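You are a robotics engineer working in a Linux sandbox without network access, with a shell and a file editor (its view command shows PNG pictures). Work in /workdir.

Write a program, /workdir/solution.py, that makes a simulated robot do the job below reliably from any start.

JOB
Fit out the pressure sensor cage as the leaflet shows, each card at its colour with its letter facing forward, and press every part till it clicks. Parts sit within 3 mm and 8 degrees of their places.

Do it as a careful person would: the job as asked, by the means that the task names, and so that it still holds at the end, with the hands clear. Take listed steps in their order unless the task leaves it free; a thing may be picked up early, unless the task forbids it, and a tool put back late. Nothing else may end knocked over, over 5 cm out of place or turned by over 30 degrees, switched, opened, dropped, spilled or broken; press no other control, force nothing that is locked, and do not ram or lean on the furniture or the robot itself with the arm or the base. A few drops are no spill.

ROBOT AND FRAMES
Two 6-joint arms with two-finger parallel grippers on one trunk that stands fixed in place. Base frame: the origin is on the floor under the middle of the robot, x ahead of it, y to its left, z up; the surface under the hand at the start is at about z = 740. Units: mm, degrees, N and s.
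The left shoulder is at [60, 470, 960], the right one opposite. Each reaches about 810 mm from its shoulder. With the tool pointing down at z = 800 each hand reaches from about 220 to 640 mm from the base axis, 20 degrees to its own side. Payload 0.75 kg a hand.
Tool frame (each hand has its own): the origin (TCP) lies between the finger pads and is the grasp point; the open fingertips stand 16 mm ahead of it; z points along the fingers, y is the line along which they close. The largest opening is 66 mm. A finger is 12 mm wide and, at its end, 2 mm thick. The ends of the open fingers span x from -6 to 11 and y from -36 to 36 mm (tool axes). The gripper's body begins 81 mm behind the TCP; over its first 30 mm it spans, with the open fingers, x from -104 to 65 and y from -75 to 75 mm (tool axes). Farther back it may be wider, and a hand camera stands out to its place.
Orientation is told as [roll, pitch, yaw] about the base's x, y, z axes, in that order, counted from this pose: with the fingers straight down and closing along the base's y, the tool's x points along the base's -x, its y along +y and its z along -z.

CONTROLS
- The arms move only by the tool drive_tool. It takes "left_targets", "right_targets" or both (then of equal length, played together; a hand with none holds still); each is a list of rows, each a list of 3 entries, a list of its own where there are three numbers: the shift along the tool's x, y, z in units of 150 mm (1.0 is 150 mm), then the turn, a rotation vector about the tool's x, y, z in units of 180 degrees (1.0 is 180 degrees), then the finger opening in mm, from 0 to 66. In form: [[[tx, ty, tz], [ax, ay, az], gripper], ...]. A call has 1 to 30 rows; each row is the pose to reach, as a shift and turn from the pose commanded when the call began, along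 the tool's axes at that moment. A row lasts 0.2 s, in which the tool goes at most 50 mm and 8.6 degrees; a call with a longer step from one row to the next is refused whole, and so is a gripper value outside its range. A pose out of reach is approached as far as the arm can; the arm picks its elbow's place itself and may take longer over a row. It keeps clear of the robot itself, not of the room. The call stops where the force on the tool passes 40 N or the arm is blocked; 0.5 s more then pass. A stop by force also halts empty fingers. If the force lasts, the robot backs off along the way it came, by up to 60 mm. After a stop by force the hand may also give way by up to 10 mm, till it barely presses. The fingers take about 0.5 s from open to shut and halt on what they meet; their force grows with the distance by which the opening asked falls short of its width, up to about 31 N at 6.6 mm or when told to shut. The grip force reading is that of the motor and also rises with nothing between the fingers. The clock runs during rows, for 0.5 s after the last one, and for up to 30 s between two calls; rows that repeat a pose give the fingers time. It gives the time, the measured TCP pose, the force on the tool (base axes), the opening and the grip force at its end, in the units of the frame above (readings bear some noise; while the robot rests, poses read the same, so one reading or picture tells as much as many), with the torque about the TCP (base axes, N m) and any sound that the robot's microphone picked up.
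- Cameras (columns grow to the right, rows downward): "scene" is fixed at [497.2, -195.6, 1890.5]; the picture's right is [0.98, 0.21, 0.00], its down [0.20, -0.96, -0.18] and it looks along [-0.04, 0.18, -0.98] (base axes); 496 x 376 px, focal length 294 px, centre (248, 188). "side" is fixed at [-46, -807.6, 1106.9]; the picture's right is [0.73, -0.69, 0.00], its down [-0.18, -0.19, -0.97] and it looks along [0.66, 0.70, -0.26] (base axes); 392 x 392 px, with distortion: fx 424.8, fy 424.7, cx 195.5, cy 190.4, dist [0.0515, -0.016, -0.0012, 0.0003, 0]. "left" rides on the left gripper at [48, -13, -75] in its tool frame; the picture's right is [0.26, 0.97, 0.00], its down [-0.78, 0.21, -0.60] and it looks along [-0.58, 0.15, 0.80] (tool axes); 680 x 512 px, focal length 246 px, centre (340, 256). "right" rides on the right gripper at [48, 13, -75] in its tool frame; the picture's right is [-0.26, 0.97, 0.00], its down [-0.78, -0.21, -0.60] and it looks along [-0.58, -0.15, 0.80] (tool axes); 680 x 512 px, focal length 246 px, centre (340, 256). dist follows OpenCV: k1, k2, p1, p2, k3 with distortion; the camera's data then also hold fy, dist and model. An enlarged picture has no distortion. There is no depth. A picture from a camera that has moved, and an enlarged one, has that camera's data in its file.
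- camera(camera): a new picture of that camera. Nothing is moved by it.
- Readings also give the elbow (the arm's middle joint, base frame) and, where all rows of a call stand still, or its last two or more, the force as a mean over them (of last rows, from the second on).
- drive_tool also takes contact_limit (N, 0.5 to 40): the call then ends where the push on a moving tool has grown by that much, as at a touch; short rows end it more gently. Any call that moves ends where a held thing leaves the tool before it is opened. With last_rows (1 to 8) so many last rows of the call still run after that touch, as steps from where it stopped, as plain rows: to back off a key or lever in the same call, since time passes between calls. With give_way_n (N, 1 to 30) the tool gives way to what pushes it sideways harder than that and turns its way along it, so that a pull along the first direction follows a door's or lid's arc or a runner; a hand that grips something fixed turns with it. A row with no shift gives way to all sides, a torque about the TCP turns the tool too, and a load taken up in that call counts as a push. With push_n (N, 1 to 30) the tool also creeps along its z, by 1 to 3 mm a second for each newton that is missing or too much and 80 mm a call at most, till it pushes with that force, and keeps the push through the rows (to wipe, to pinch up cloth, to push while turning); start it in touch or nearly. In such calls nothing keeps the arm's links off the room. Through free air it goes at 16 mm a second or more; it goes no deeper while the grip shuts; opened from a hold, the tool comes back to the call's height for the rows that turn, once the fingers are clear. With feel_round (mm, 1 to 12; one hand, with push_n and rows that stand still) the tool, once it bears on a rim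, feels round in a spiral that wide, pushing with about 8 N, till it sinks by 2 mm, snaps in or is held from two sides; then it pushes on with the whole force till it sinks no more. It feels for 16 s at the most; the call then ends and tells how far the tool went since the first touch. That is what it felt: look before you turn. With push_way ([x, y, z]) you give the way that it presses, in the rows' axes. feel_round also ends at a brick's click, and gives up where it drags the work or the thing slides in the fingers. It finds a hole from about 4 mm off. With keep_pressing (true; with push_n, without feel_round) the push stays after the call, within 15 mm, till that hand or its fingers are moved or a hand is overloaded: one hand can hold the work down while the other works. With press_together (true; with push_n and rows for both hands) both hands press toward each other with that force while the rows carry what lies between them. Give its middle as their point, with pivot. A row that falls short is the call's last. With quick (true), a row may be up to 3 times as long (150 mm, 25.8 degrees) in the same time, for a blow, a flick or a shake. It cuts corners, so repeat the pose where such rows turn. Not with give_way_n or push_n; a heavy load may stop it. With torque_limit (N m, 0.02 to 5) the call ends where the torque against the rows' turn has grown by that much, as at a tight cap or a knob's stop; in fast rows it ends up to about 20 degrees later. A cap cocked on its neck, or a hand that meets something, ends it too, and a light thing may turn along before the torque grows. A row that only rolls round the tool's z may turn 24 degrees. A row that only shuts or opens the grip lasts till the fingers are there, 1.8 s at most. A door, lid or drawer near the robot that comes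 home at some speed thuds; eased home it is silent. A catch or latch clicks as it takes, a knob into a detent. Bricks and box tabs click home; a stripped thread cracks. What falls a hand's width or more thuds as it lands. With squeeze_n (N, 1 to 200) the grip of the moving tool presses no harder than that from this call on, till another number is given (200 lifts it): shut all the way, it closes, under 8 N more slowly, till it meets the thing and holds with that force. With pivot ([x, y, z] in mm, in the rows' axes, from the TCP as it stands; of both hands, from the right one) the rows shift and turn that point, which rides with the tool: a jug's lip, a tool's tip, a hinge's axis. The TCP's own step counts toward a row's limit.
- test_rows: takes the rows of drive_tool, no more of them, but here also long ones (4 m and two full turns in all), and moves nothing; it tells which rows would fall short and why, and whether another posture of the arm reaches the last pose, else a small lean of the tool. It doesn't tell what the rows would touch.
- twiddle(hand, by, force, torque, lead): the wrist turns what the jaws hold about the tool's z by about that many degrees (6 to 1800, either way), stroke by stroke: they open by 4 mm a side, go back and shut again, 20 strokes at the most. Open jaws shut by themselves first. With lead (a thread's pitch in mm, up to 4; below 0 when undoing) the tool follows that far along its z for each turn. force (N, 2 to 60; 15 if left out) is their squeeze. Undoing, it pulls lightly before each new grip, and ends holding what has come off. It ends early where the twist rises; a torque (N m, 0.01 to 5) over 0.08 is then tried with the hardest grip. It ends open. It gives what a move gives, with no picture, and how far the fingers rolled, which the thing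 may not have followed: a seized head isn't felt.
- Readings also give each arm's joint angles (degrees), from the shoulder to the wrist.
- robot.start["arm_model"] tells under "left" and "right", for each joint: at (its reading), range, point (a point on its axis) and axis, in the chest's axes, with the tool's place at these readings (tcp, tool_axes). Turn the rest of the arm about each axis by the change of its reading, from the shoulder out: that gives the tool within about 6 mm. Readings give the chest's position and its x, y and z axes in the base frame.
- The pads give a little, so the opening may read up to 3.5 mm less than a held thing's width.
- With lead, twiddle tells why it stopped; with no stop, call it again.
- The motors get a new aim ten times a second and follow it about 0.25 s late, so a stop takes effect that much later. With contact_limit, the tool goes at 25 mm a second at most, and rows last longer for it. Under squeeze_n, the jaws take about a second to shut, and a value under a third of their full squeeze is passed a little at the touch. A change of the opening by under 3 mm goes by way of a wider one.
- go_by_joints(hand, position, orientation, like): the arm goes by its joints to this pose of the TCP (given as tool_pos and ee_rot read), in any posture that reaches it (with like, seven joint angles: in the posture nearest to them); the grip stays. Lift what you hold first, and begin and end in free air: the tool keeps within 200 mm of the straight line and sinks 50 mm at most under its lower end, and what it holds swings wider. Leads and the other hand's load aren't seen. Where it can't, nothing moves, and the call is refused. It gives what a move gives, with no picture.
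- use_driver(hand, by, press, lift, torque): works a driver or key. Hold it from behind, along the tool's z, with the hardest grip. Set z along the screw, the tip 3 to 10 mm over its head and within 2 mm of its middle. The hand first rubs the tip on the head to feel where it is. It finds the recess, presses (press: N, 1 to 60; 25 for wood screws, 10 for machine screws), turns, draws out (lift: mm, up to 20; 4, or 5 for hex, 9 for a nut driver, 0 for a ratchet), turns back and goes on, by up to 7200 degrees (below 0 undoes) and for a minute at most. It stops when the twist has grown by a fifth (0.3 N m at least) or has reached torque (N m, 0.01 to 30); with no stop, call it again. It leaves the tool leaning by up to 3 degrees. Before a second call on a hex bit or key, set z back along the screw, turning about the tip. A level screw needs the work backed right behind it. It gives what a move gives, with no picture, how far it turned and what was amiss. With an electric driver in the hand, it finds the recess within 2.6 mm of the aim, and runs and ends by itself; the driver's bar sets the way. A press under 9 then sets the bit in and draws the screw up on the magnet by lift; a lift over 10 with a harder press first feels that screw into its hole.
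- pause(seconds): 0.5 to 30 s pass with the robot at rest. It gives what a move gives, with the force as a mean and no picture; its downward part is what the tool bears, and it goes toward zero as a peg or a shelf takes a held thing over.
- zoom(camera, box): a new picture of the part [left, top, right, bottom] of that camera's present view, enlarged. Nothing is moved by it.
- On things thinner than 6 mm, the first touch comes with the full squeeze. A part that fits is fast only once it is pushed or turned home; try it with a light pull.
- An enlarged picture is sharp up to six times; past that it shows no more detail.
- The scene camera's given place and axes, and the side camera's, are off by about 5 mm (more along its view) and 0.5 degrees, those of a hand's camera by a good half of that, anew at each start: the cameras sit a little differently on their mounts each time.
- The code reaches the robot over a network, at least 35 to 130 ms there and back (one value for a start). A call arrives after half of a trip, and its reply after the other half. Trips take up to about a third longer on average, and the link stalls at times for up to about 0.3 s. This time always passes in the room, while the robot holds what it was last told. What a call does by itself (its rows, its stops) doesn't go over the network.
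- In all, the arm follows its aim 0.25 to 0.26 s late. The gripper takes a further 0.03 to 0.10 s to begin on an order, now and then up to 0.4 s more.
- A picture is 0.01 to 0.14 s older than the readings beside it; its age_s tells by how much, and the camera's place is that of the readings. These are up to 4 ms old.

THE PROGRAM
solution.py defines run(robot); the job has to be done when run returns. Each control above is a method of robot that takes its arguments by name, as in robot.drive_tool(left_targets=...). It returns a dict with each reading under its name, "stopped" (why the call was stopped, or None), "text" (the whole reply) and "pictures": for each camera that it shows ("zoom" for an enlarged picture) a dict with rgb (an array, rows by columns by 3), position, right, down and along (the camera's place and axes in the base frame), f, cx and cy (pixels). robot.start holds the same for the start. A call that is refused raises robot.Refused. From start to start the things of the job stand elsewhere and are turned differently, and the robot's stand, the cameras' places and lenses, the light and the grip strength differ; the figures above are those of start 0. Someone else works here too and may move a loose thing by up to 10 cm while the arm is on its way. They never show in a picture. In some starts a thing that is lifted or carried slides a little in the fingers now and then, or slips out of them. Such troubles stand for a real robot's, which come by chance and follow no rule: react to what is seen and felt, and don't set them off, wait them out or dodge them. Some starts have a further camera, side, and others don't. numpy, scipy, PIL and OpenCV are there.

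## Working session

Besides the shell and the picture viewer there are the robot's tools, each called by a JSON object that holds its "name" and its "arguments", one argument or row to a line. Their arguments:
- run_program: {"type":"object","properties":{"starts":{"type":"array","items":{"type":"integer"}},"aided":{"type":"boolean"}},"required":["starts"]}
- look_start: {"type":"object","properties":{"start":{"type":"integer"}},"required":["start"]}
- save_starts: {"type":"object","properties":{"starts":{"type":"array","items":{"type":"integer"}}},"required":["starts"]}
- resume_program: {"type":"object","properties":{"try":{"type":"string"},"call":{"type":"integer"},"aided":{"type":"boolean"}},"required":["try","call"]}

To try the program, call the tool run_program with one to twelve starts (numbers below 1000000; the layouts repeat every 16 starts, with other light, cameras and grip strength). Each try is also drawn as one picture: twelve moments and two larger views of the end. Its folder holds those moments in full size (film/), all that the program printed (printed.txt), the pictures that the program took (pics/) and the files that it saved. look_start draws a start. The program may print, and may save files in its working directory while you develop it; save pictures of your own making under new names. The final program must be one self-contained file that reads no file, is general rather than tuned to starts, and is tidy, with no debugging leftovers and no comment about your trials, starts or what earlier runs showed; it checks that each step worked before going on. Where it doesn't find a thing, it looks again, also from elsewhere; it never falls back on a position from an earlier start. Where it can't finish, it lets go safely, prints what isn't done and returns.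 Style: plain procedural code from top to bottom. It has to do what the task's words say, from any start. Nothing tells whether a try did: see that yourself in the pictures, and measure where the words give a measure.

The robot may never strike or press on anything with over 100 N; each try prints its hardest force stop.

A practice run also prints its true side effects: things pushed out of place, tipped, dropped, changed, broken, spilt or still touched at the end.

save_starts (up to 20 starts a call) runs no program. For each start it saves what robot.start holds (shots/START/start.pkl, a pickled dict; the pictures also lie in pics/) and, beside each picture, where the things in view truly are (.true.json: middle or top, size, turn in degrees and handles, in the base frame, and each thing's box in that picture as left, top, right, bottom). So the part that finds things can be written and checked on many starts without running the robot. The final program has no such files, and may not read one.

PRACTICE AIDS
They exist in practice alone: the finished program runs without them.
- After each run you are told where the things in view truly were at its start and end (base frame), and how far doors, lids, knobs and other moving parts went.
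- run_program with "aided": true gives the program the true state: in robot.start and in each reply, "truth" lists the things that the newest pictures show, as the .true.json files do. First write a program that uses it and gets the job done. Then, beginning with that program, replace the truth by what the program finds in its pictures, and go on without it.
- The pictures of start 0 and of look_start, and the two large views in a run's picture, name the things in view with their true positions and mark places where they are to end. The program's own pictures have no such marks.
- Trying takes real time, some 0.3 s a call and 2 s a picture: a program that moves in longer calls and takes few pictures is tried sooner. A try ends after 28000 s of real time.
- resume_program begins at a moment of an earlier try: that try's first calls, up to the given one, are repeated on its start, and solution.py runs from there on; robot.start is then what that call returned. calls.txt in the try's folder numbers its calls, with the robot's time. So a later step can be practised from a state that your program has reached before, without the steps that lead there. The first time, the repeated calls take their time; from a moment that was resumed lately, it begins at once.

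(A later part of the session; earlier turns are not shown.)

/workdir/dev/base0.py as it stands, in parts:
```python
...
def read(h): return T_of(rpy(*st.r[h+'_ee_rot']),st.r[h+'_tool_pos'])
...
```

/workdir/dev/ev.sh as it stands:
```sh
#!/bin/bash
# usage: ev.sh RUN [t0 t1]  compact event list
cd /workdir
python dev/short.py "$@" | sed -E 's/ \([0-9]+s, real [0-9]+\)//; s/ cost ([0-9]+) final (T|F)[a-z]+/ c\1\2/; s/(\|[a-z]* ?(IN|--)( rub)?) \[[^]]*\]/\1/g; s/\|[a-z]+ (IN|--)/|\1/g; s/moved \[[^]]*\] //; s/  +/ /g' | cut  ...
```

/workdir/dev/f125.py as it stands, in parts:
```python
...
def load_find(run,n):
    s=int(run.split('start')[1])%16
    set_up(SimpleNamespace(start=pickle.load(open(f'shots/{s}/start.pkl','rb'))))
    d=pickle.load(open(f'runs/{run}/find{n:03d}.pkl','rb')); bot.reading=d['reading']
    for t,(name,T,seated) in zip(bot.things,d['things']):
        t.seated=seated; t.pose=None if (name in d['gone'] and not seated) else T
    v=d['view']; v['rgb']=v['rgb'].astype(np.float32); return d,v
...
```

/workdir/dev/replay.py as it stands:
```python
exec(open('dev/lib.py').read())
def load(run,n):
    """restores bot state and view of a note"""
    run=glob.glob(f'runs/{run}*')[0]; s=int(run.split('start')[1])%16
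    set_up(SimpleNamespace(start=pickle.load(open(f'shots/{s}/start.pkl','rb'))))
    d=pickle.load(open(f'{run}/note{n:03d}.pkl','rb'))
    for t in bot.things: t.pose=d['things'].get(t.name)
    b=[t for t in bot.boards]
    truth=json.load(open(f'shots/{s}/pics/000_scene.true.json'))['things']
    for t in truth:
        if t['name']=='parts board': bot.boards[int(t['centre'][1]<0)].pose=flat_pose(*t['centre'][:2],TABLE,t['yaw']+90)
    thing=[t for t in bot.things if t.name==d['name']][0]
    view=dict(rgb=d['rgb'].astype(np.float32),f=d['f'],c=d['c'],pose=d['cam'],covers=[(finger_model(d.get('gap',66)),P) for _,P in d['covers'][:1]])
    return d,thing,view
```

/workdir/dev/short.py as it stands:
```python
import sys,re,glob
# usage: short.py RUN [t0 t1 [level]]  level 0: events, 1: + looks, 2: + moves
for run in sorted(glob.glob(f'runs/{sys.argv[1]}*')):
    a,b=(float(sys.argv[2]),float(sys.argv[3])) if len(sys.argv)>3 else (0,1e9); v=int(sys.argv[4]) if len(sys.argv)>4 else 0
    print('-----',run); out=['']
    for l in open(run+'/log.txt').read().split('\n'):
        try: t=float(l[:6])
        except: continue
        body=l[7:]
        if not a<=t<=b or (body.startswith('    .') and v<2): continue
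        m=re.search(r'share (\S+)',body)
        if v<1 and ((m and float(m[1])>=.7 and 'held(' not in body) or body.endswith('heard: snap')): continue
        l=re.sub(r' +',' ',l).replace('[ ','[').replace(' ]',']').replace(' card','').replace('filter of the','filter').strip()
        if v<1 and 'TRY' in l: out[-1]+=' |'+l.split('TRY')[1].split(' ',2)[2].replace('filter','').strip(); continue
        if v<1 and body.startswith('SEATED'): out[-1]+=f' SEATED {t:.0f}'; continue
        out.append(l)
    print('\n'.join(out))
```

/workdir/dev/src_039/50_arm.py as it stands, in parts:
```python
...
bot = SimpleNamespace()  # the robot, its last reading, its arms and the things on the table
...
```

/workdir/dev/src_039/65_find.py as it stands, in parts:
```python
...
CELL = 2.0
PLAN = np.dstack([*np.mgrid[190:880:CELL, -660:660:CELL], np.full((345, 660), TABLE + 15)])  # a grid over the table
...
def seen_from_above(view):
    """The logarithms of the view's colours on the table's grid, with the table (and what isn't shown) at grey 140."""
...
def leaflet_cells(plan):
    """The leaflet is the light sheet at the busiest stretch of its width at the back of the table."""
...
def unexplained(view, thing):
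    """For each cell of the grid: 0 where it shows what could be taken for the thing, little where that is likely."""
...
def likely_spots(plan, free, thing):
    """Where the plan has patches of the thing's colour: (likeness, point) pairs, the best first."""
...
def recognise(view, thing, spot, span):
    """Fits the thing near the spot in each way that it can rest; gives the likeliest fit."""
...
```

{"name": "run_program", "arguments": {
  "starts": [127,128,129,130,131,132,133,134,135,136,137,138]
}}

```text
start 127: the program ran to its end; ended at 820 s after 564 calls; force stops 0; side effects: none; picture: runs/039_start127/film.png
truly, at the start (base frame, mm): sensor cage middle [578.0, -40.0, 766.0], turned -90.0 degrees; red sensor card middle [588.0, 320.0, 785.0], turned -90.0 degrees; yellow sensor card middle [588.0, 220.0, 785.0], turned -90.0 degrees; green sensor card middle [588.0, 370.0, 785.0], turned -90.0 degrees; blue sensor card middle [588.0, 270.0, 785.0], turned -90.0 degrees; black controller card middle [588.0, 168.0, 781.0], turned -90.0 degrees; lock bar middle [753.0, -371.0, 762.0], turned 28.0 degrees; line filter middle [677.0, -177.0, 757.0], turned -145.0 degrees; line filter middle [476.0, -278.0, 765.0], turned -60.0 degrees; line filter middle [436.0, -445.0, 757.0], turned -167.0 degrees; line filter middle [572.0, -374.0, 765.0], turned -141.0 degrees; terminal block middle [614.0, -269.0, 766.0], turned -17.0 degrees; fuse carrier middle [545.0, -438.0, 765.0], turned 165.0 degrees; parts board middle [578.0, -350.0, 753.0], turned -90.0 degrees; parts board middle [578.0, 270.0, 750.0], turned -90.0 degrees
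truly, at the end (base frame, mm): sensor cage middle [562.0, -47.0, 766.0], turned -93.0 degrees; red sensor card middle [572.0, 22.0, 791.0], turned -93.0 degrees; yellow sensor card middle [570.0, -11.0, 791.0], turned -93.0 degrees; green sensor card middle [568.0, -43.0, 791.0], turned -93.0 degrees; blue sensor card middle [566.0, -77.0, 791.0], turned -93.0 degrees; black controller card middle [564.0, -113.0, 788.0], turned -93.0 degrees; lock bar middle [544.0, -46.0, 798.0], turned -93.0 degrees; line filter middle [578.0, -78.0, 837.0], turned -45.0 degrees; line filter middle [584.0, 22.0, 837.0], turned -21.0 degrees; line filter middle [580.0, -44.0, 837.0], turned -96.0 degrees; line filter middle [582.0, -11.0, 837.0], turned -89.0 degrees; terminal block middle [575.0, 72.0, 772.0], turned 87.0 degrees; fuse carrier middle [561.0, -167.0, 774.0], turned -100.0 degrees
All parts are fitted and have clicked.

start 128: the program ran to its end; ended at 717 s after 540 calls; force stops 0; side effects: none; picture: runs/039_start128/film.png
truly, at the start (base frame, mm): sensor cage middle [584.0, 54.0, 766.0], turned -94.0 degrees; red sensor card middle [590.0, 413.0, 785.0], turned -90.0 degrees; yellow sensor card middle [590.0, 313.0, 785.0], turned -90.0 degrees; green sensor card middle [589.0, 463.0, 785.0], turned -90.0 degrees; blue sensor card middle [590.0, 363.0, 785.0], turned -90.0 degrees; black controller card middle [590.0, 261.0, 781.0], turned -90.0 degrees; lock bar middle [570.0, -440.0, 757.0], turned -12.0 degrees; line filter middle [401.0, -106.0, 757.0], turned 124.0 degrees; line filter middle [637.0, -343.0, 765.0], turned 154.0 degrees; line filter middle [475.0, -286.0, 765.0], turned -78.0 degrees; line filter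 middle [486.0, -244.0, 765.0], turned -40.0 degrees; terminal block middle [396.0, -316.0, 758.0], turned -170.0 degrees; fuse carrier middle [414.0, -57.0, 757.0], turned -111.0 degrees; parts board middle [578.0, -250.0, 753.0], turned -90.0 degrees
truly, at the end (base frame, mm): sensor cage middle [598.0, 62.0, 766.0], turned -93.0 degrees; red sensor card middle [607.0, 132.0, 791.0], turned -93.0 degrees; yellow sensor card middle [605.0, 99.0, 791.0], turned -93.0 degrees; green sensor card middle [604.0, 66.0, 791.0], turned -93.0 degrees; blue sensor card middle [602.0, 33.0, 791.0], turned -93.0 degrees; black controller card middle [600.0, -4.0, 787.0], turned -92.0 degrees; lock bar middle [579.0, 63.0, 798.0], turned 87.0 degrees; line filter middle [616.0, 65.0, 837.0], turned 154.0 degrees; line filter middle [619.0, 131.0, 837.0], turned -150.0 degrees; line filter middle [614.0, 32.0, 837.0], turned -53.0 degrees; line filter middle [617.0, 98.0, 837.0], turned -22.0 degrees; terminal block middle [610.0, 182.0, 772.0], turned -93.0 degrees; fuse carrier middle [597.0, -58.0, 773.0], turned -47.0 degrees
All parts are fitted and have clicked.

start 129: the program ran to its end; ended at 720 s after 530 calls; force stops 0; side effects: none; picture: runs/039_start129/film.png
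truly, at the start (base frame, mm): sensor cage middle [585.0, -42.0, 766.0], turned -92.0 degrees; red sensor card middle [590.0, 317.0, 785.0], turned -89.0 degrees; yellow sensor card middle [592.0, 217.0, 785.0], turned -89.0 degrees; green sensor card middle [589.0, 367.0, 785.0], turned -89.0 degrees; blue sensor card middle [591.0, 267.0, 785.0], turned -89.0 degrees; black controller card middle [593.0, 165.0, 781.0], turned -89.0 degrees; lock bar middle [694.0, -410.0, 765.0], turned 105.0 degrees; line filter middle [482.0, -151.0, 757.0], turned -51.0 degrees; line filter middle [432.0, -296.0, 757.0], turned 179.0 degrees; line filter middle [355.0, -236.0, 757.0], turned -174.0 degrees; line filter middle [516.0, -528.0, 757.0], turned -25.0 degrees; terminal block middle [486.0, -330.0, 766.0], turned 169.0 degrees; fuse carrier middle [616.0, -297.0, 765.0], turned -31.0 degrees; parts board middle [578.0, -350.0, 753.0], turned -90.0 degrees; parts board middle [581.0, 267.0, 750.0], turned -89.0 degrees
truly, at the end (base frame, mm): sensor cage middle [594.0, -48.0, 766.0], turned -86.0 degrees; red sensor card middle [594.0, 23.0, 791.0], turned -86.0 degrees; yellow sensor card middle [596.0, -11.0, 791.0], turned -86.0 degrees; green sensor card middle [599.0, -43.0, 791.0], turned -86.0 degrees; blue sensor card middle [601.0, -76.0, 791.0], turned -86.0 degrees; black controller card middle [603.0, -113.0, 787.0], turned -86.0 degrees; lock bar middle [575.0, -49.0, 798.0], turned 94.0 degrees; line filter middle [613.0, -75.0, 837.0], turned -10.0 degrees; line filter middle [606.0, 23.0, 837.0], turned -138.0 degrees; line filter middle [611.0, -42.0, 837.0], turned -142.0 degrees; line filter middle [608.0, -10.0, 837.0], turned 62.0 degrees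; terminal block middle [591.0, 72.0, 772.0], turned -86.0 degrees; fuse carrier middle [607.0, -167.0, 773.0], turned 54.0 degrees
All parts are fitted and have clicked.

start 130: the program ran to its end; ended at 626 s after 460 calls; force stops 10, the hardest at 47 N; side effects: none; picture: runs/039_start130/film.png
truly, at the start (base frame, mm): sensor cage middle [583.0, -40.0, 766.0], turned -91.0 degrees; red sensor card middle [587.0, 314.0, 785.0], turned -87.0 degrees; yellow sensor card middle [592.0, 214.0, 785.0], turned -87.0 degrees; green sensor card middle [585.0, 364.0, 785.0], turned -87.0 degrees; blue sensor card middle [589.0, 264.0, 785.0], turned -87.0 degrees; black controller card middle [685.0, 164.0, 781.0], turned 11.0 degrees; lock bar middle [747.0, -362.0, 762.0], turned -52.0 degrees; line filter middle [400.0, -75.0, 757.0], turned -91.0 degrees; line filter middle [468.0, -326.0, 765.0], turned -89.0 degrees; line filter middle [354.0, -246.0, 757.0], turned 1.0 degrees; line filter middle [669.0, -519.0, 750.0], turned 1.0 degrees; terminal block middle [396.0, -1.0, 758.0], turned -77.0 degrees; fuse carrier middle [390.0, -248.0, 749.0], turned -91.0 degrees; parts board middle [579.0, 263.0, 750.0], turned -87.0 degrees; parts board middle [578.0, -350.0, 753.0], turned -90.0 degrees
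truly, at the end (base frame, mm): sensor cage middle [584.0, -46.0, 766.0], turned -89.0 degrees; red sensor card middle [588.0, 24.0, 791.0], turned -88.0 degrees; yellow sensor card middle [589.0, -9.0, 791.0], turned -89.0 degrees; green sensor card middle [589.0, -42.0, 791.0], turned -89.0 degrees; blue sensor card middle [590.0, -74.0, 791.0], turned -89.0 degrees; black controller card middle [591.0, -112.0, 787.0], turned -88.0 degrees; lock bar middle [338.0, -403.0, 757.0], turned 63.0 degrees; line filter middle [317.0, -304.0, 757.0], turned -108.0 degrees; line filter middle [468.0, -326.0, 765.0], turned -89.0 degrees; line filter middle [354.0, -246.0, 757.0], turned 1.0 degrees; line filter middle [669.0, -519.0, 750.0], turned 1.0 degrees; terminal block middle [345.0, 302.0, 758.0], turned -120.0 degrees; fuse carrier middle [390.0, -248.0, 749.0], turned -91.0 degrees
Trouble: the yellow card slipped.
Trouble: the green card slipped.
Trouble: the lock bar slipped.
Trouble: the left hand was stopped on its way.
Trouble: the left hand was stopped on its way.
Trouble: the left hand was stopped on its way.
Trouble: the left hand was stopped on its way.
Trouble: the left hand was stopped on its way.
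Trouble: the left hand was stopped on its way.
Trouble: the left hand was stopped on its way.
Trouble: the left hand was stopped on its way.
Trouble: the left hand was stopped on its way.
Trouble: the left hand was stopped on its way.
Not done: the lock bar is not fitted; the filter of the red card is not fitted; the filter of the yellow card is not fitted; the filter of the green card is not fitted; the filter of the blue card is not fitted; the terminal block is not fitted; the fuse carrier is not fitted.

start 131: the program ran to its end; ended at 890 s after 603 calls; force stops 0; side effects: none; picture: runs/039_start131/film.png
truly, at the start (base frame, mm): sensor cage middle [580.0, 55.0, 766.0], turned -86.0 degrees; red sensor card middle [579.0, 426.0, 785.0], turned -88.0 degrees; yellow sensor card middle [584.0, 326.0, 785.0], turned -88.0 degrees; green sensor card middle [577.0, 476.0, 785.0], turned -88.0 degrees; blue sensor card middle [582.0, 376.0, 785.0], turned -88.0 degrees; black controller card middle [586.0, 274.0, 781.0], turned -88.0 degrees; lock bar middle [548.0, -246.0, 765.0], turned -92.0 degrees; line filter middle [462.0, -194.0, 765.0], turned -9.0 degrees; line filter middle [480.0, -245.0, 765.0], turned -76.0 degrees; line filter middle [518.0, -412.0, 750.0], turned -169.0 degrees; line filter middle [733.0, -199.0, 757.0], turned 143.0 degrees; terminal block middle [469.0, -366.0, 766.0], turned 103.0 degrees; fuse carrier middle [696.0, -352.0, 765.0], turned 31.0 degrees; parts board middle [578.0, -250.0, 753.0], turned -90.0 degrees
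truly, at the end (base frame, mm): sensor cage middle [585.0, 61.0, 766.0], turned -93.0 degrees; red sensor card middle [594.0, 131.0, 791.0], turned -94.0 degrees; yellow sensor card middle [593.0, 98.0, 791.0], turned -93.0 degrees; green sensor card middle [591.0, 65.0, 791.0], turned -93.0 degrees; blue sensor card middle [589.0, 32.0, 791.0], turned -93.0 degrees; black controller card middle [587.0, -4.0, 787.0], turned -93.0 degrees; lock bar middle [566.0, 62.0, 798.0], turned 87.0 degrees; line filter middle [601.0, 31.0, 837.0], turned 29.0 degrees; line filter middle [606.0, 130.0, 837.0], turned 131.0 degrees; line filter middle [605.0, 97.0, 837.0], turned -16.0 degrees; line filter middle [602.0, 64.0, 837.0], turned 67.0 degrees; terminal block middle [597.0, 181.0, 772.0], turned -93.0 degrees; fuse carrier middle [584.0, -59.0, 774.0], turned 101.0 degrees; parts board middle [572.0, 376.0, 750.0], turned -88.0 degrees
Trouble: the green card slipped.
Trouble: the lock bar slipped.
All parts are fitted and have clicked.

start 132: the program ran to its end; ended at 1117 s after 740 calls; force stops 0; side effects: none; picture: runs/039_start132/film.png
truly, at the start (base frame, mm): sensor cage middle [583.0, 49.0, 766.0], turned -99.0 degrees; red sensor card middle [588.0, 420.0, 785.0], turned -90.0 degrees; yellow sensor card middle [588.0, 320.0, 785.0], turned -90.0 degrees; green sensor card middle [588.0, 470.0, 785.0], turned -90.0 degrees; blue sensor card middle [588.0, 370.0, 785.0], turned -90.0 degrees; black controller card middle [588.0, 268.0, 781.0], turned -90.0 degrees; lock bar middle [465.0, -332.0, 765.0], turned 167.0 degrees; line filter middle [531.0, -236.0, 765.0], turned -127.0 degrees; line filter middle [454.0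, -48.0, 757.0], turned -118.0 degrees; line filter middle [621.0, -166.0, 765.0], turned -165.0 degrees; line filter middle [615.0, -367.0, 765.0], turned -72.0 degrees; terminal block middle [616.0, -215.0, 766.0], turned 28.0 degrees; fuse carrier middle [460.0, -387.0, 757.0], turned 123.0 degrees
truly, at the end (base frame, mm): sensor cage middle [590.0, 57.0, 766.0], turned -93.0 degrees; red sensor card middle [599.0, 126.0, 791.0], turned -93.0 degrees; yellow sensor card middle [597.0, 94.0, 791.0], turned -93.0 degrees; green sensor card middle [596.0, 60.0, 791.0], turned -92.0 degrees; blue sensor card middle [594.0, 28.0, 791.0], turned -92.0 degrees; black controller card middle [593.0, -9.0, 787.0], turned -92.0 degrees; lock bar middle [572.0, 58.0, 798.0], turned -92.0 degrees; line filter middle [611.0, 125.0, 837.0], turned -89.0 degrees; line filter middle [606.0, 27.0, 837.0], turned -97.0 degrees; line filter middle [609.0, 93.0, 837.0], turned -159.0 degrees; line filter middle [608.0, 59.0, 837.0], turned -27.0 degrees; terminal block middle [601.0, 177.0, 772.0], turned -92.0 degrees; fuse carrier middle [590.0, -63.0, 773.0], turned -124.0 degrees; parts board middle [578.0, 370.0, 750.0], turned -90.0 degrees
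Trouble: the terminal block slipped.
Trouble: the fuse carrier has to be taken anew.
Trouble: the fuse carrier is not where it was.
All parts are fitted and have clicked.

start 133: the program ran to its end; ended at 901 s after 636 calls; force stops 0; side effects: none; picture: runs/039_start133/film.png
truly, at the start (base frame, mm): sensor cage middle [585.0, -53.0, 766.0], turned -89.0 degrees; red sensor card middle [588.0, 320.0, 785.0], turned -90.0 degrees; yellow sensor card middle [588.0, 220.0, 785.0], turned -90.0 degrees; green sensor card middle [588.0, 370.0, 785.0], turned -90.0 degrees; blue sensor card middle [588.0, 270.0, 785.0], turned -90.0 degrees; black controller card middle [611.0, 167.0, 781.0], turned -93.0 degrees; lock bar middle [715.0, -412.0, 764.0], turned -26.0 degrees; line filter middle [428.0, -264.0, 757.0], turned -179.0 degrees; line filter middle [482.0, -241.0, 765.0], turned -149.0 degrees; line filter middle [489.0, -339.0, 765.0], turned 143.0 degrees; line filter middle [598.0, -532.0, 757.0], turned -175.0 degrees; terminal block middle [581.0, -361.0, 766.0], turned 169.0 degrees; fuse carrier middle [549.0, -466.0, 765.0], turned 141.0 degrees; parts board middle [578.0, 270.0, 750.0], turned -90.0 degrees; parts board middle [585.0, -349.0, 753.0], turned -90.0 degrees
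truly, at the end (base frame, mm): sensor cage middle [593.0, -57.0, 766.0], turned -87.0 degrees; red sensor card middle [595.0, 13.0, 791.0], turned -87.0 degrees; yellow sensor card middle [596.0, -20.0, 791.0], turned -87.0 degrees; green sensor card middle [598.0, -53.0, 791.0], turned -87.0 degrees; blue sensor card middle [600.0, -85.0, 791.0], turned -87.0 degrees; black controller card middle [602.0, -122.0, 787.0], turned -87.0 degrees; lock bar middle [575.0, -58.0, 798.0], turned 93.0 degrees; line filter middle [612.0, -84.0, 837.0], turned -125.0 degrees; line filter middle [607.0, 14.0, 837.0], turned -84.0 degrees; line filter middle [608.0, -20.0, 837.0], turned -159.0 degrees; line filter middle [610.0, -52.0, 837.0], turned -108.0 degrees; terminal block middle [592.0, 63.0, 772.0], turned -86.0 degrees; fuse carrier middle [605.0, -176.0, 773.0], turned -95.0 degrees
All parts are fitted and have clicked.

start 134: the program ran to its end; ended at 882 s after 598 calls; force stops 0; side effects: none; picture: runs/039_start134/film.png
truly, at the start (base frame, mm): sensor cage middle [580.0, -49.0, 766.0], turned -92.0 degrees; red sensor card middle [588.0, 320.0, 785.0], turned -90.0 degrees; yellow sensor card middle [588.0, 220.0, 785.0], turned -90.0 degrees; green sensor card middle [588.0, 370.0, 785.0], turned -90.0 degrees; blue sensor card middle [588.0, 270.0, 785.0], turned -90.0 degrees; black controller card middle [576.0, 168.0, 781.0], turned -90.0 degrees; lock bar middle [565.0, -351.0, 765.0], turned 173.0 degrees; line filter middle [520.0, -241.0, 765.0], turned 35.0 degrees; line filter middle [514.0, -547.0, 757.0], turned -45.0 degrees; line filter middle [743.0, -331.0, 757.0], turned 141.0 degrees; line filter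 middle [346.0, -281.0, 757.0], turned 177.0 degrees; terminal block middle [466.0, -194.0, 748.0], turned 139.0 degrees; fuse carrier middle [385.0, -289.0, 749.0], turned -87.0 degrees; parts board middle [578.0, -350.0, 753.0], turned -90.0 degrees
truly, at the end (base frame, mm): sensor cage middle [562.0, -58.0, 766.0], turned -85.0 degrees; red sensor card middle [562.0, 12.0, 791.0], turned -85.0 degrees; yellow sensor card middle [564.0, -21.0, 791.0], turned -85.0 degrees; green sensor card middle [567.0, -53.0, 791.0], turned -85.0 degrees; blue sensor card middle [570.0, -86.0, 791.0], turned -85.0 degrees; black controller card middle [573.0, -123.0, 787.0], turned -85.0 degrees; lock bar middle [544.0, -59.0, 798.0], turned -85.0 degrees; line filter middle [574.0, 13.0, 837.0], turned 75.0 degrees; line filter middle [579.0, -52.0, 837.0], turned 54.0 degrees; line filter middle [576.0, -21.0, 837.0], turned -94.0 degrees; line filter middle [582.0, -85.0, 837.0], turned -129.0 degrees; terminal block middle [557.0, 62.0, 772.0], turned -85.0 degrees; fuse carrier middle [578.0, -177.0, 773.0], turned -8.0 degrees
Trouble: the terminal block is not where it was.
Trouble: the terminal block slipped.
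All parts are fitted and have clicked.

start 135: the program ran to its end; ended at 805 s after 574 calls; force stops 0; side effects: none; picture: runs/039_start135/film.png
truly, at the start (base frame, mm): sensor cage middle [581.0, -33.0, 766.0], turned -83.0 degrees; red sensor card middle [583.0, 330.0, 785.0], turned -91.0 degrees; yellow sensor card middle [581.0, 230.0, 785.0], turned -91.0 degrees; green sensor card middle [583.0, 380.0, 785.0], turned -91.0 degrees; blue sensor card middle [582.0, 280.0, 785.0], turned -91.0 degrees; black controller card middle [652.0, 191.0, 781.0], turned 88.0 degrees; lock bar middle [500.0, -341.0, 765.0], turned 178.0 degrees; line filter middle [599.0, -295.0, 765.0], turned 25.0 degrees; line filter middle [408.0, -386.0, 757.0], turned -137.0 degrees; line filter middle [603.0, -493.0, 757.0], turned -74.0 degrees; line filter middle [697.0, -502.0, 757.0], turned -59.0 degrees; terminal block middle [766.0, -337.0, 758.0], turned -60.0 degrees; fuse carrier middle [575.0, -245.0, 765.0], turned 159.0 degrees; parts board middle [578.0, -350.0, 753.0], turned -90.0 degrees; parts board middle [572.0, 280.0, 750.0], turned -91.0 degrees
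truly, at the end (base frame, mm): sensor cage middle [588.0, -43.0, 766.0], turned -88.0 degrees; red sensor card middle [591.0, 27.0, 791.0], turned -88.0 degrees; yellow sensor card middle [592.0, -6.0, 791.0], turned -88.0 degrees; green sensor card middle [593.0, -40.0, 791.0], turned -88.0 degrees; blue sensor card middle [594.0, -72.0, 791.0], turned -88.0 degrees; black controller card middle [595.0, -109.0, 787.0], turned -88.0 degrees; lock bar middle [569.0, -44.0, 798.0], turned -88.0 degrees; line filter middle [603.0, 28.0, 837.0], turned 76.0 degrees; line filter middle [606.0, -73.0, 837.0], turned -102.0 degrees; line filter middle [605.0, -40.0, 837.0], turned -15.0 degrees; line filter middle [604.0, -6.0, 837.0], turned -11.0 degrees; terminal block middle [589.0, 77.0, 772.0], turned -88.0 degrees; fuse carrier middle [597.0, -163.0, 774.0], turned -131.0 degrees
Trouble: the filter of the green card is not where it was.
All parts are fitted and have clicked.

start 136: the program ran to its end; ended at 822 s after 536 calls; force stops 0; side effects: none; picture: runs/039_start136/film.png
truly, at the start (base frame, mm): sensor cage middle [584.0, 46.0, 766.0], turned -93.0 degrees; red sensor card middle [588.0, 420.0, 785.0], turned -90.0 degrees; yellow sensor card middle [588.0, 320.0, 785.0], turned -90.0 degrees; green sensor card middle [588.0, 470.0, 785.0], turned -90.0 degrees; blue sensor card middle [588.0, 370.0, 785.0], turned -90.0 degrees; black controller card middle [667.0, 269.0, 781.0], turned 75.0 degrees; lock bar middle [729.0, -272.0, 762.0], turned -58.0 degrees; line filter middle [533.0, -362.0, 765.0], turned 100.0 degrees; line filter middle [654.0, -428.0, 757.0], turned 122.0 degrees; line filter middle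 [553.0, -437.0, 757.0], turned 113.0 degrees; line filter middle [413.0, -230.0, 757.0], turned -143.0 degrees; terminal block middle [512.0, -229.0, 766.0], turned -139.0 degrees; fuse carrier middle [611.0, -374.0, 765.0], turned 97.0 degrees; parts board middle [578.0, -250.0, 753.0], turned -90.0 degrees; parts board middle [578.0, 370.0, 750.0], turned -90.0 degrees
truly, at the end (base frame, mm): sensor cage middle [589.0, 51.0, 766.0], turned -86.0 degrees; red sensor card middle [590.0, 121.0, 791.0], turned -86.0 degrees; yellow sensor card middle [592.0, 88.0, 791.0], turned -86.0 degrees; green sensor card middle [594.0, 55.0, 791.0], turned -87.0 degrees; blue sensor card middle [596.0, 22.0, 791.0], turned -87.0 degrees; black controller card middle [598.0, -15.0, 787.0], turned -86.0 degrees; lock bar middle [570.0, 49.0, 798.0], turned -86.0 degrees; line filter middle [606.0, 56.0, 837.0], turned 146.0 degrees; line filter middle [608.0, 23.0, 837.0], turned 179.0 degrees; line filter middle [602.0, 121.0, 837.0], turned -33.0 degrees; line filter middle [604.0, 88.0, 837.0], turned -109.0 degrees; terminal block middle [587.0, 171.0, 772.0], turned -86.0 degrees; fuse carrier middle [602.0, -69.0, 773.0], turned -171.0 degrees
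All parts are fitted and have clicked.

start 137: the program ran to its end; ended at 821 s after 563 calls; force stops 0; side effects: none; picture: runs/039_start137/film.png
truly, at the start (base frame, mm): sensor cage middle [578.0, 10.0, 766.0], turned -90.0 degrees; red sensor card middle [575.0, 373.0, 785.0], turned -92.0 degrees; yellow sensor card middle [572.0, 273.0, 785.0], turned -92.0 degrees; green sensor card middle [576.0, 423.0, 785.0], turned -92.0 degrees; blue sensor card middle [574.0, 323.0, 785.0], turned -92.0 degrees; black controller card middle [628.0, 206.0, 781.0], turned 152.0 degrees; lock bar middle [412.0, -435.0, 757.0], turned -18.0 degrees; line filter middle [516.0, -185.0, 765.0], turned 50.0 degrees; line filter middle [397.0, -196.0, 757.0], turned -122.0 degrees; line filter middle [541.0, -295.0, 765.0], turned 173.0 degrees; line filter middle [690.0, -292.0, 765.0], turned -177.0 degrees; terminal block middle [726.0, -398.0, 756.0], turned -109.0 degrees; fuse carrier middle [489.0, -141.0, 757.0], turned 20.0 degrees; parts board middle [578.0, -300.0, 753.0], turned -90.0 degrees; parts board middle [564.0, 323.0, 750.0], turned -92.0 degrees
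truly, at the end (base frame, mm): sensor cage middle [575.0, 14.0, 766.0], turned -91.0 degrees; red sensor card middle [582.0, 83.0, 791.0], turned -91.0 degrees; yellow sensor card middle [581.0, 51.0, 791.0], turned -91.0 degrees; green sensor card middle [580.0, 18.0, 791.0], turned -91.0 degrees; blue sensor card middle [580.0, -16.0, 791.0], turned -91.0 degrees; black controller card middle [579.0, -52.0, 787.0], turned -91.0 degrees; lock bar middle [556.0, 14.0, 798.0], turned 89.0 degrees; line filter middle [594.0, 82.0, 837.0], turned 89.0 degrees; line filter middle [592.0, 17.0, 837.0], turned -90.0 degrees; line filter middle [593.0, 50.0, 837.0], turned -135.0 degrees; line filter middle [592.0, -16.0, 837.0], turned -134.0 degrees; terminal block middle [583.0, 134.0, 772.0], turned -91.0 degrees; fuse carrier middle [578.0, -106.0, 773.0], turned 93.0 degrees
Trouble: the fingers missed the filter of the red card.
All parts are fitted and have clicked.

start 138: the program ran to its end; ended at 843 s after 582 calls; force stops 0; side effects: none; picture: runs/039_start138/film.png
truly, at the start (base frame, mm): sensor cage middle [582.0, 13.0, 766.0], turned -91.0 degrees; red sensor card middle [588.0, 370.0, 785.0], turned -90.0 degrees; yellow sensor card middle [588.0, 270.0, 785.0], turned -90.0 degrees; green sensor card middle [588.0, 420.0, 785.0], turned -90.0 degrees; blue sensor card middle [588.0, 320.0, 785.0], turned -90.0 degrees; black controller card middle [678.0, 252.0, 781.0], turned -172.0 degrees; lock bar middle [658.0, -300.0, 765.0], turned -90.0 degrees; line filter middle [696.0, -351.0, 765.0], turned 45.0 degrees; line filter middle [486.0, -139.0, 757.0], turned -23.0 degrees; line filter middle [462.0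, -207.0, 765.0], turned 90.0 degrees; line filter middle [365.0, -156.0, 757.0], turned -123.0 degrees; terminal block middle [495.0, -404.0, 766.0], turned -90.0 degrees; fuse carrier middle [545.0, -467.0, 757.0], turned -78.0 degrees; parts board middle [578.0, -300.0, 753.0], turned -90.0 degrees
truly, at the end (base frame, mm): sensor cage middle [591.0, 17.0, 766.0], turned -94.0 degrees; red sensor card middle [602.0, 86.0, 791.0], turned -94.0 degrees; yellow sensor card middle [599.0, 54.0, 791.0], turned -94.0 degrees; green sensor card middle [597.0, 21.0, 791.0], turned -94.0 degrees; blue sensor card middle [594.0, -12.0, 791.0], turned -94.0 degrees; black controller card middle [592.0, -49.0, 787.0], turned -94.0 degrees; lock bar middle [573.0, 19.0, 798.0], turned -94.0 degrees; line filter middle [606.0, -13.0, 837.0], turned 93.0 degrees; line filter middle [611.0, 53.0, 837.0], turned 24.0 degrees; line filter middle [614.0, 84.0, 837.0], turned 99.0 degrees; line filter middle [609.0, 20.0, 837.0], turned -89.0 degrees; terminal block middle [606.0, 136.0, 772.0], turned 86.0 degrees; fuse carrier middle [588.0, -103.0, 773.0], turned 43.0 degrees
All parts are fitted and have clicked.
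```

```bash
cd /workdir && dev/ev.sh 039_start130 | cut -c1-180 | sed -n '8,80p'; grep -n "stopped" runs/039_start130/log.txt | head -3
```

```text
74.0 #13 FIND scene
79.5 INSPECTED filter green (array([401., -73., 757.]), array([0.01, 0.01, 1.]))
79.5 == filter green right c30F w 21.0 tilts 1 0 to [323. -298.]
103.9 INSPECTED terminal block (array([398., 0., 758.]), array([0., -0., 1.]))
103.9 == terminal block left c34F w 16.0 tilts 10 10 to [346. 299.]
179.0 #23 look(0.59) cage share 0.59 at [340.6 -31. 740.5] up 1.0
186.4 INSPECTED red (array([588., 314., 785.]), array([0.01, -0.01, 1.]))
186.4 == red left c1T w 18.0 tilts 1 0 to [364. 38.]
204.5 #27 look(0.65) cage share 0.65 at [341.9 -33.9 739.8] up 1.0
206.3 #29 look(0.64) cage share 0.64 at [342. -33.7 740.1] up 1.0 |-- rub |-- rub |-- rub |-- rub |IN rub SEATED 260
262.9 INSPECTED yellow (array([593., 214., 785.]), array([0.01, -0.01, 1.]))
262.9 == yellow left c20T w 18.0 tilts 10 10 to [366. 2.]
274.6 TROUBLE the yellow slipped
274.6 #36 held(0.50) yellow share 0.91 at [588.2 216. 748.6] up 1.0
287.4 INSPECTED yellow (array([319., 249., 778.]), array([0.01, 0. , 1.]))
287.4 == yellow left c13T w 18.0 tilts 0 0 to [369. 2.] |IN SEATED 314
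316.8 INSPECTED green (array([585., 364., 785.]), array([0., -0., 1.]))
316.8 == green left c16T w 44.0 tilts 10 10 to [367. -33.]
331.7 ! drive_tool stopped in row 7 (left hand): the held thing left the tool; the commanded pose is now the measured one
333.6 TROUBLE the green slipped
338.8 #46 FIND scene green :[582 360 785]
344.7 INSPECTED green (array([585., 365., 785.]), array([0.01, -0. , 1.]))
344.7 == green left c16T w 44.0 tilts 10 10 to [367. -33.] |IN SEATED 377
380.3 INSPECTED blue (array([590., 265., 785.]), array([0., -0., 1.]))
380.3 == blue left c19T w 44.0 tilts 15 16 to [365. -65.] |IN rub SEATED 419
421.7 INSPECTED black (array([687., 165., 781.]), array([0., 0., 1.]))
421.7 == black left c65T w 44.0 tilts 40 41 to [362. -96.]
453.2 #63 held(0.69) black share 0.72 at [355.1 -100.3 789.8] up 1.0 |IN SEATED 465
472.4 INSPECTED lock bar (array([746., -363., 761.]), array([-0.04, 0.04, 1.]))
472.4 == lock bar right c62F w 25.4 tilts 38 40 to [351. -404.]
511.0 INSPECTED lock bar (array([342., -399., 757.]), array([-0., -0., 1.]))
511.0 == lock bar right c6T w 25.4 tilts 10 11 to [326. -33.]
524.7 ! drive_tool stopped in row 8 (right hand): the held thing left the tool; the commanded pose is now the measured one
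526.9 TROUBLE the lock bar slipped
530.2 #71 FIND scene lock b:[764 680 746]
530.2 ! drive_tool stopped in row 13 (left hand): the force on the tool passed its limit at 40 N (the readings are from after the
539.4 TROUBLE the left hand was stopped on its way
541.0 #72 inspect lock bar share 0.53 at [774.2 669.3 747.1] up -0.07
546.6 #73 inspect lock bar share 0.54 at [778.6 668. 748.9] up 0.02
546.6 #75 fallen lock bar share 0.61 at [757.9 659.1 765.6] up 0.24
546.6 INSPECTED lock bar None
566.5 #76 FIND scene lock b:[366 680 745]
566.5 ! drive_tool stopped in row 6 (left hand): the force on the tool passed its limit at 40 N (the readings are from after the
573.0 TROUBLE the left hand was stopped on its way
573.0 ! drive_tool stopped in row 3 (left hand): the force on the tool passed its limit at 40 N (the readings are from after the
574.0 TROUBLE the left hand was stopped on its way
574.0 ! drive_tool stopped in row 3 (left hand): the force on the tool passed its limit at 40 N (the readings are from after the
575.0 TROUBLE the left hand was stopped on its way
575.0 ! drive_tool stopped in row 3 (left hand): the force on the tool passed its limit at 42 N (the readings are from after the
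576.1 TROUBLE the left hand was stopped on its way
576.1 ! drive_tool stopped in row 3 (left hand): the force on the tool passed its limit at 41 N (the readings are from after the
577.2 TROUBLE the left hand was stopped on its way
577.2 ! drive_tool stopped in row 3 (left hand): the force on the tool passed its limit at 40 N (the readings are from after the
578.2 TROUBLE the left hand was stopped on its way
578.2 ! drive_tool stopped in row 3 (left hand): the force on the tool passed its limit at 42 N (the readings are from after the
579.3 TROUBLE the left hand was stopped on its way
579.3 ! drive_tool stopped in row 3 (left hand): the force on the tool passed its limit at 46 N (the readings are from after the
580.4 TROUBLE the left hand was stopped on its way
580.4 ! drive_tool stopped in row 3 (left hand): the force on the tool passed its limit at 47 N (the readings are from after the
581.5 TROUBLE the left hand was stopped on its way
604.6 CAGE False True (array([-116., -4.]), -1)
622.0 CAGE False True (array([-0., -7.]), 2)
622.0 CAGE True True (array([-0., -7.]), 2)
281: 331.7   ! drive_tool stopped in row 7 (left hand): the held thing left the tool; the commanded pose is now the measured one
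432: 524.7   ! drive_tool stopped in row 8 (right hand): the held thing left the tool; the commanded pose is now the measured one
449: 530.2   ! drive_tool stopped in row 13 (left hand): the force on the tool passed its limit at 40 N (the readings are from after the
```

View /workdir/runs/039_start130/film.png

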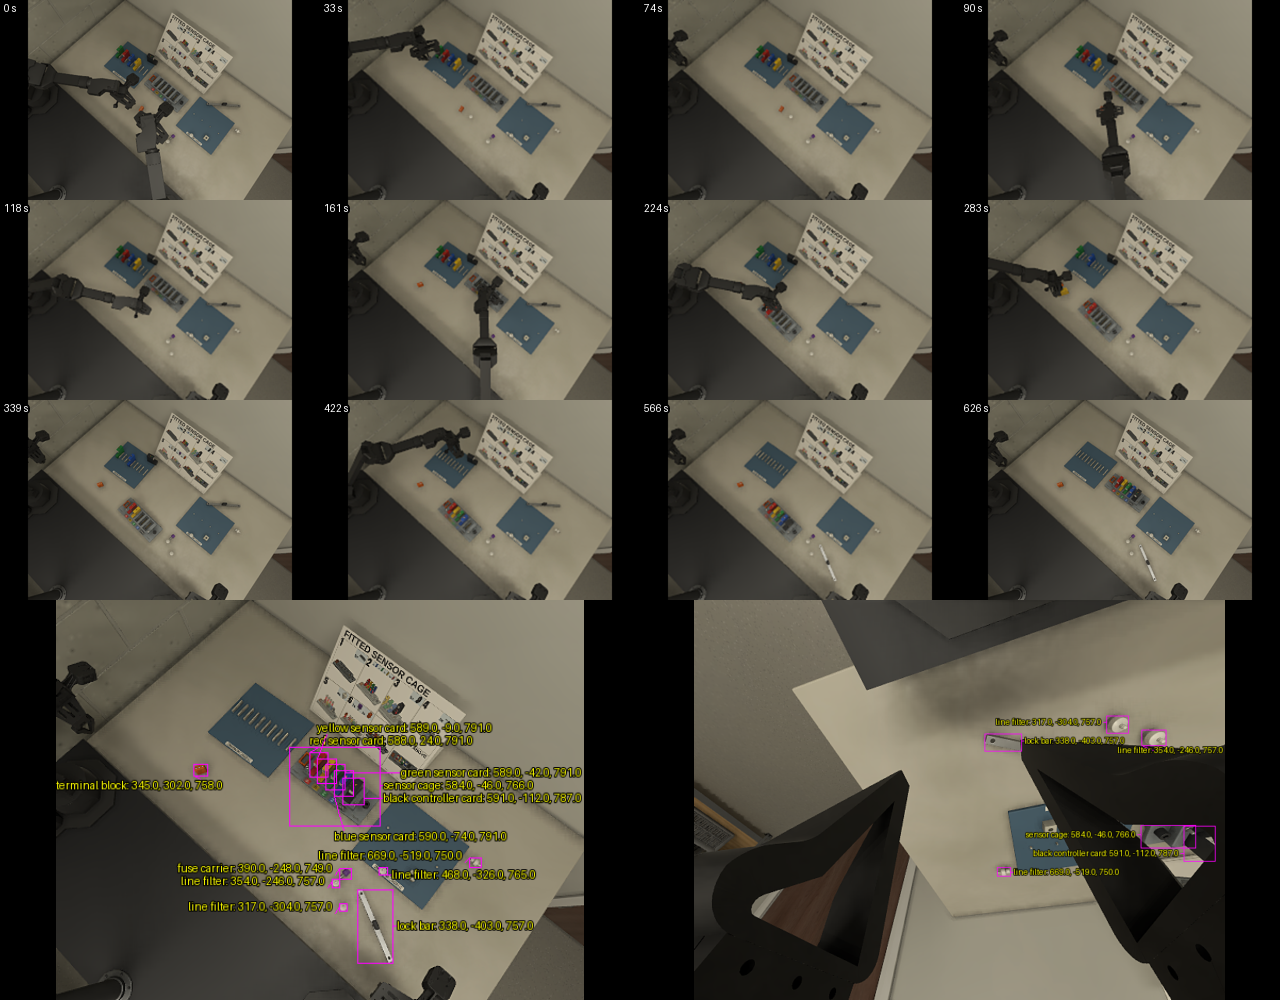

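```bash
cd /workdir && sed -n 428,480p runs/039_start130/log.txt | cut -c1-190; cat > dev/f130.py <<'EOF'
exec(open('dev/f125.py').read().split("if __name__")[0])
run,n,idx=sys.argv[1],int(sys.argv[2]),int(sys.argv[3])
d,v=load_find(run,0); bot.leaflet=L=leaflet_cells(seen_from_above(v))
d,v=load_find(run,n); bot.leaflet=L
plan=seen_from_above(v); f=bot.parts[idx]; free=unexplained(v,f)
im=np.clip(np.exp(plan)-25,0,255); im[...,2]*=0.5+0.5*free
im=cv2.resize(im[::-1,::-1],None,fx=2,fy=2).astype(np.uint8).copy()
for like,spot in likely_spots(plan,free,f):
    fit=recognise(v,f,spot,0.3*min(f.model['radius'],70)+4); print('%.2f'%like,spot[:2],'%.2f'%fit.share,'score %.2f'%(fit.share*like**.3))
    i,j=(spot[:2]-PLAN[0,0,:2])/CELL; cv2.circle(im,(int(2*(659-j)),int(2*(344-i))),14,(255,0,0),1)
cv2.imwrite('dev/m.png',im[...,::-1])
EOF
OMP_NUM_THREADS=1 python dev/f130.py 039_start130 71 5
```

```text
 520.8     . r move/approach 3 [ 347.1 -402.6  786.2] F [ 1.  -0.4  1.1] w 36.9 
 522.0     . r move/approach 3 [ 344.9 -401.7  771. ] F [ 1.3 -0.6  0.6] w 36.9 
 523.6     . r set_opening/grip 4 [ 344.7 -400.9  770.8] F [ 1.2 -1.7  6.1] w 25.2 
 524.7     . r move/take 3 [ 343.3 -400.3  794.3] F [ 0.6 -0.4 -3. ] w 25.2 
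 524.7   ! drive_tool stopped in row 8 (right hand): the held thing left the tool; the commanded pose is now the measured one
 526.9 TROUBLE the lock bar slipped
 526.9     . r move/travel 28 [ 341.9 -382.4  884.9] F [0.8 1.  0.3] w 0.1  sag [ 0.1 -0.  -0.4 -0.4  0.1  0.8]
 528.0     . r set_opening/free_hand 2 [ 340.8 -382.9  885. ] F [ 0.   0.5 -0.6] w 12.0 
 530.2     . RESYNC right [0.18 0.   0.   0.   0.   0.  ]
 530.2     . r move/travel 8 [ 218.3 -518.1  981.7] F [-0.1  0.7  0. ] w 12.0  sag [ 0.9  0.3 -0.2 -0.8 -0.5  0.6]
 530.2     . find lock bar 0.51 [223. 663. 746.] -0.1
 530.2     . find lock bar 0.74 [764. 663. 747.] -0.1
 530.2     . find lock bar 0.64 [729. 663. 747.] -0.1
 530.2     . find lock bar 0.58 [595. 663. 747.] -0.0
 530.2     . find lock bar 0.59 [568. 663. 747.] -0.0
 530.2     . find lock bar 0.56 [627. 670. 739.] 1.0
 530.2     . find lock bar 0.59 [530. 669. 740.] 1.0
 530.2     . find lock bar 0.56 [674. 663. 747.] -0.1
 530.2     . find lock bar 0.67 [368. 662. 747.] -0.1
 530.2     . find lock bar 0.67 [366. 663. 746.] -0.1
 530.2 #71 FIND scene lock b:[764 680 746]
 530.2   ! drive_tool stopped in row 13 (left hand): the force on the tool passed its limit at 40 N (the readings are from after the
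 539.4 TROUBLE the left hand was stopped on its way
 539.4     . l move/travel 14 [607.6 618.  878.6] F [ 4.2  1.6 -1.5] w 65.9  sag [-0.7 -0.8 -0.8  0.8  0.7 -0.9]
 541.0     . l move/travel 5 [683.7 620.8 876.8] F [ -9.7 -13.5   3.6] w 65.9  sag [ 2.9  0.7 -1.8  1.8  0.  -0.5]
 541.0 #72 inspect lock bar share 0.53 moved [ 9.8  6.  -0.1  0.5 -0.2 -0.7] at [774.2 669.3 747.1] up -0.07
 546.6     . RESYNC left [ 0.83  0.   -0.24  0.14  0.19 -0.17]
 546.6     . l move/travel 20 [704.9 606.6 886.1] F [-3.2 -6.7  2.2] w 65.9  sag [ 1.3  0.7 -1.7  0.8  0.9 -0.9]
 546.6 #73 inspect lock bar share 0.54 moved [14.2  4.6  1.7  5.5 -0.4 -0.6] at [778.6 668.  748.9] up 0.02
 546.6 #74 fallen lock bar share 0.72 moved [-18.3   1.8  20.1 -64.2  -8.8 -12.6] at [746.1 665.2 767.3] up -0.91
 546.6 #75 fallen lock bar share 0.61 moved [-6.5 -4.3 18.4 18.1 -1.8 -1.2] at [757.9 659.1 765.6] up 0.24
 546.6   INSPECTED lock bar None
 566.5     . RESYNC left [-1.58  0.64  0.    0.    0.14 -0.78]
 566.5     . l move/travel 22 [217.8 529.1 985.2] F [ 1.  -0.2  0.5] w 65.9  sag [-1.4  0.9 -1.2  0.7  0.8 -1.1]
 566.5     . find lock bar 0.48 [223. 663. 746.] -0.1
 566.5     . find lock bar 0.64 [729. 664. 747.] -0.1
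 566.5     . find lock bar 0.56 [595. 662. 747.] -0.0
 566.5     . find lock bar 0.54 [669. 663. 747.] -0.1
 566.5     . find lock bar 0.55 [646. 663. 747.] -0.1
 566.5     . find lock bar 0.57 [530. 669. 739.] 1.0
 566.5     . find lock bar 0.68 [366. 663. 746.] -0.1
 566.5     . find lock bar 0.60 [802. 663. 747.] -0.1
 566.5     . find lock bar 0.61 [830. 663. 747.] -0.1
 566.5     . find lock bar 0.49 [496. 662. 747.] -0.0
 566.5 #76 FIND scene lock b:[366 680 745]
 566.5   ! drive_tool stopped in row 6 (left hand): the force on the tool passed its limit at 40 N (the readings are from after the 
 573.0 TROUBLE the left hand was stopped on its way
 573.0     . l move/travel 7 [288.7 612.4 924.2] F [ 2.6  0.7 -0.9] w 65.9  sag [-0.7  0.7 -1.2  0.7  0.8 -0.9]
 573.0   ! drive_tool stopped in row 3 (left hand): the force on the tool passed its limit at 40 N (the readings are from after the 
 574.0 TROUBLE the left hand was stopped on its way
 574.0     . l move/travel 4 [296.4 612.8 920.5] F [ 2.1 -0.3  0. ] w 65.9  sag [-0.7  0.7 -1.2  0.7  0.8 -0.9]
 574.0   ! drive_tool stopped in row 3 (left hand): the force on the tool passed its limit at 40 N (the readings are from after the 
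 575.0 TROUBLE the left hand was stopped on its way
0.66 [242. 658.] 0.52 score 0.46
0.58 [190. 658.] 0.57 score 0.48
0.54 [760. 658.] 0.74 score 0.62
0.54 [720. 658.] 0.63 score 0.53
0.54 [596. 658.] 0.56 score 0.47
0.53 [568. 658.] 0.59 score 0.49
0.52 [632. 658.] 0.58 score 0.48
0.52 [530. 658.] 0.59 score 0.49
0.52 [674. 658.] 0.57 score 0.47
0.51 [384. 658.] 0.67 score 0.55
```

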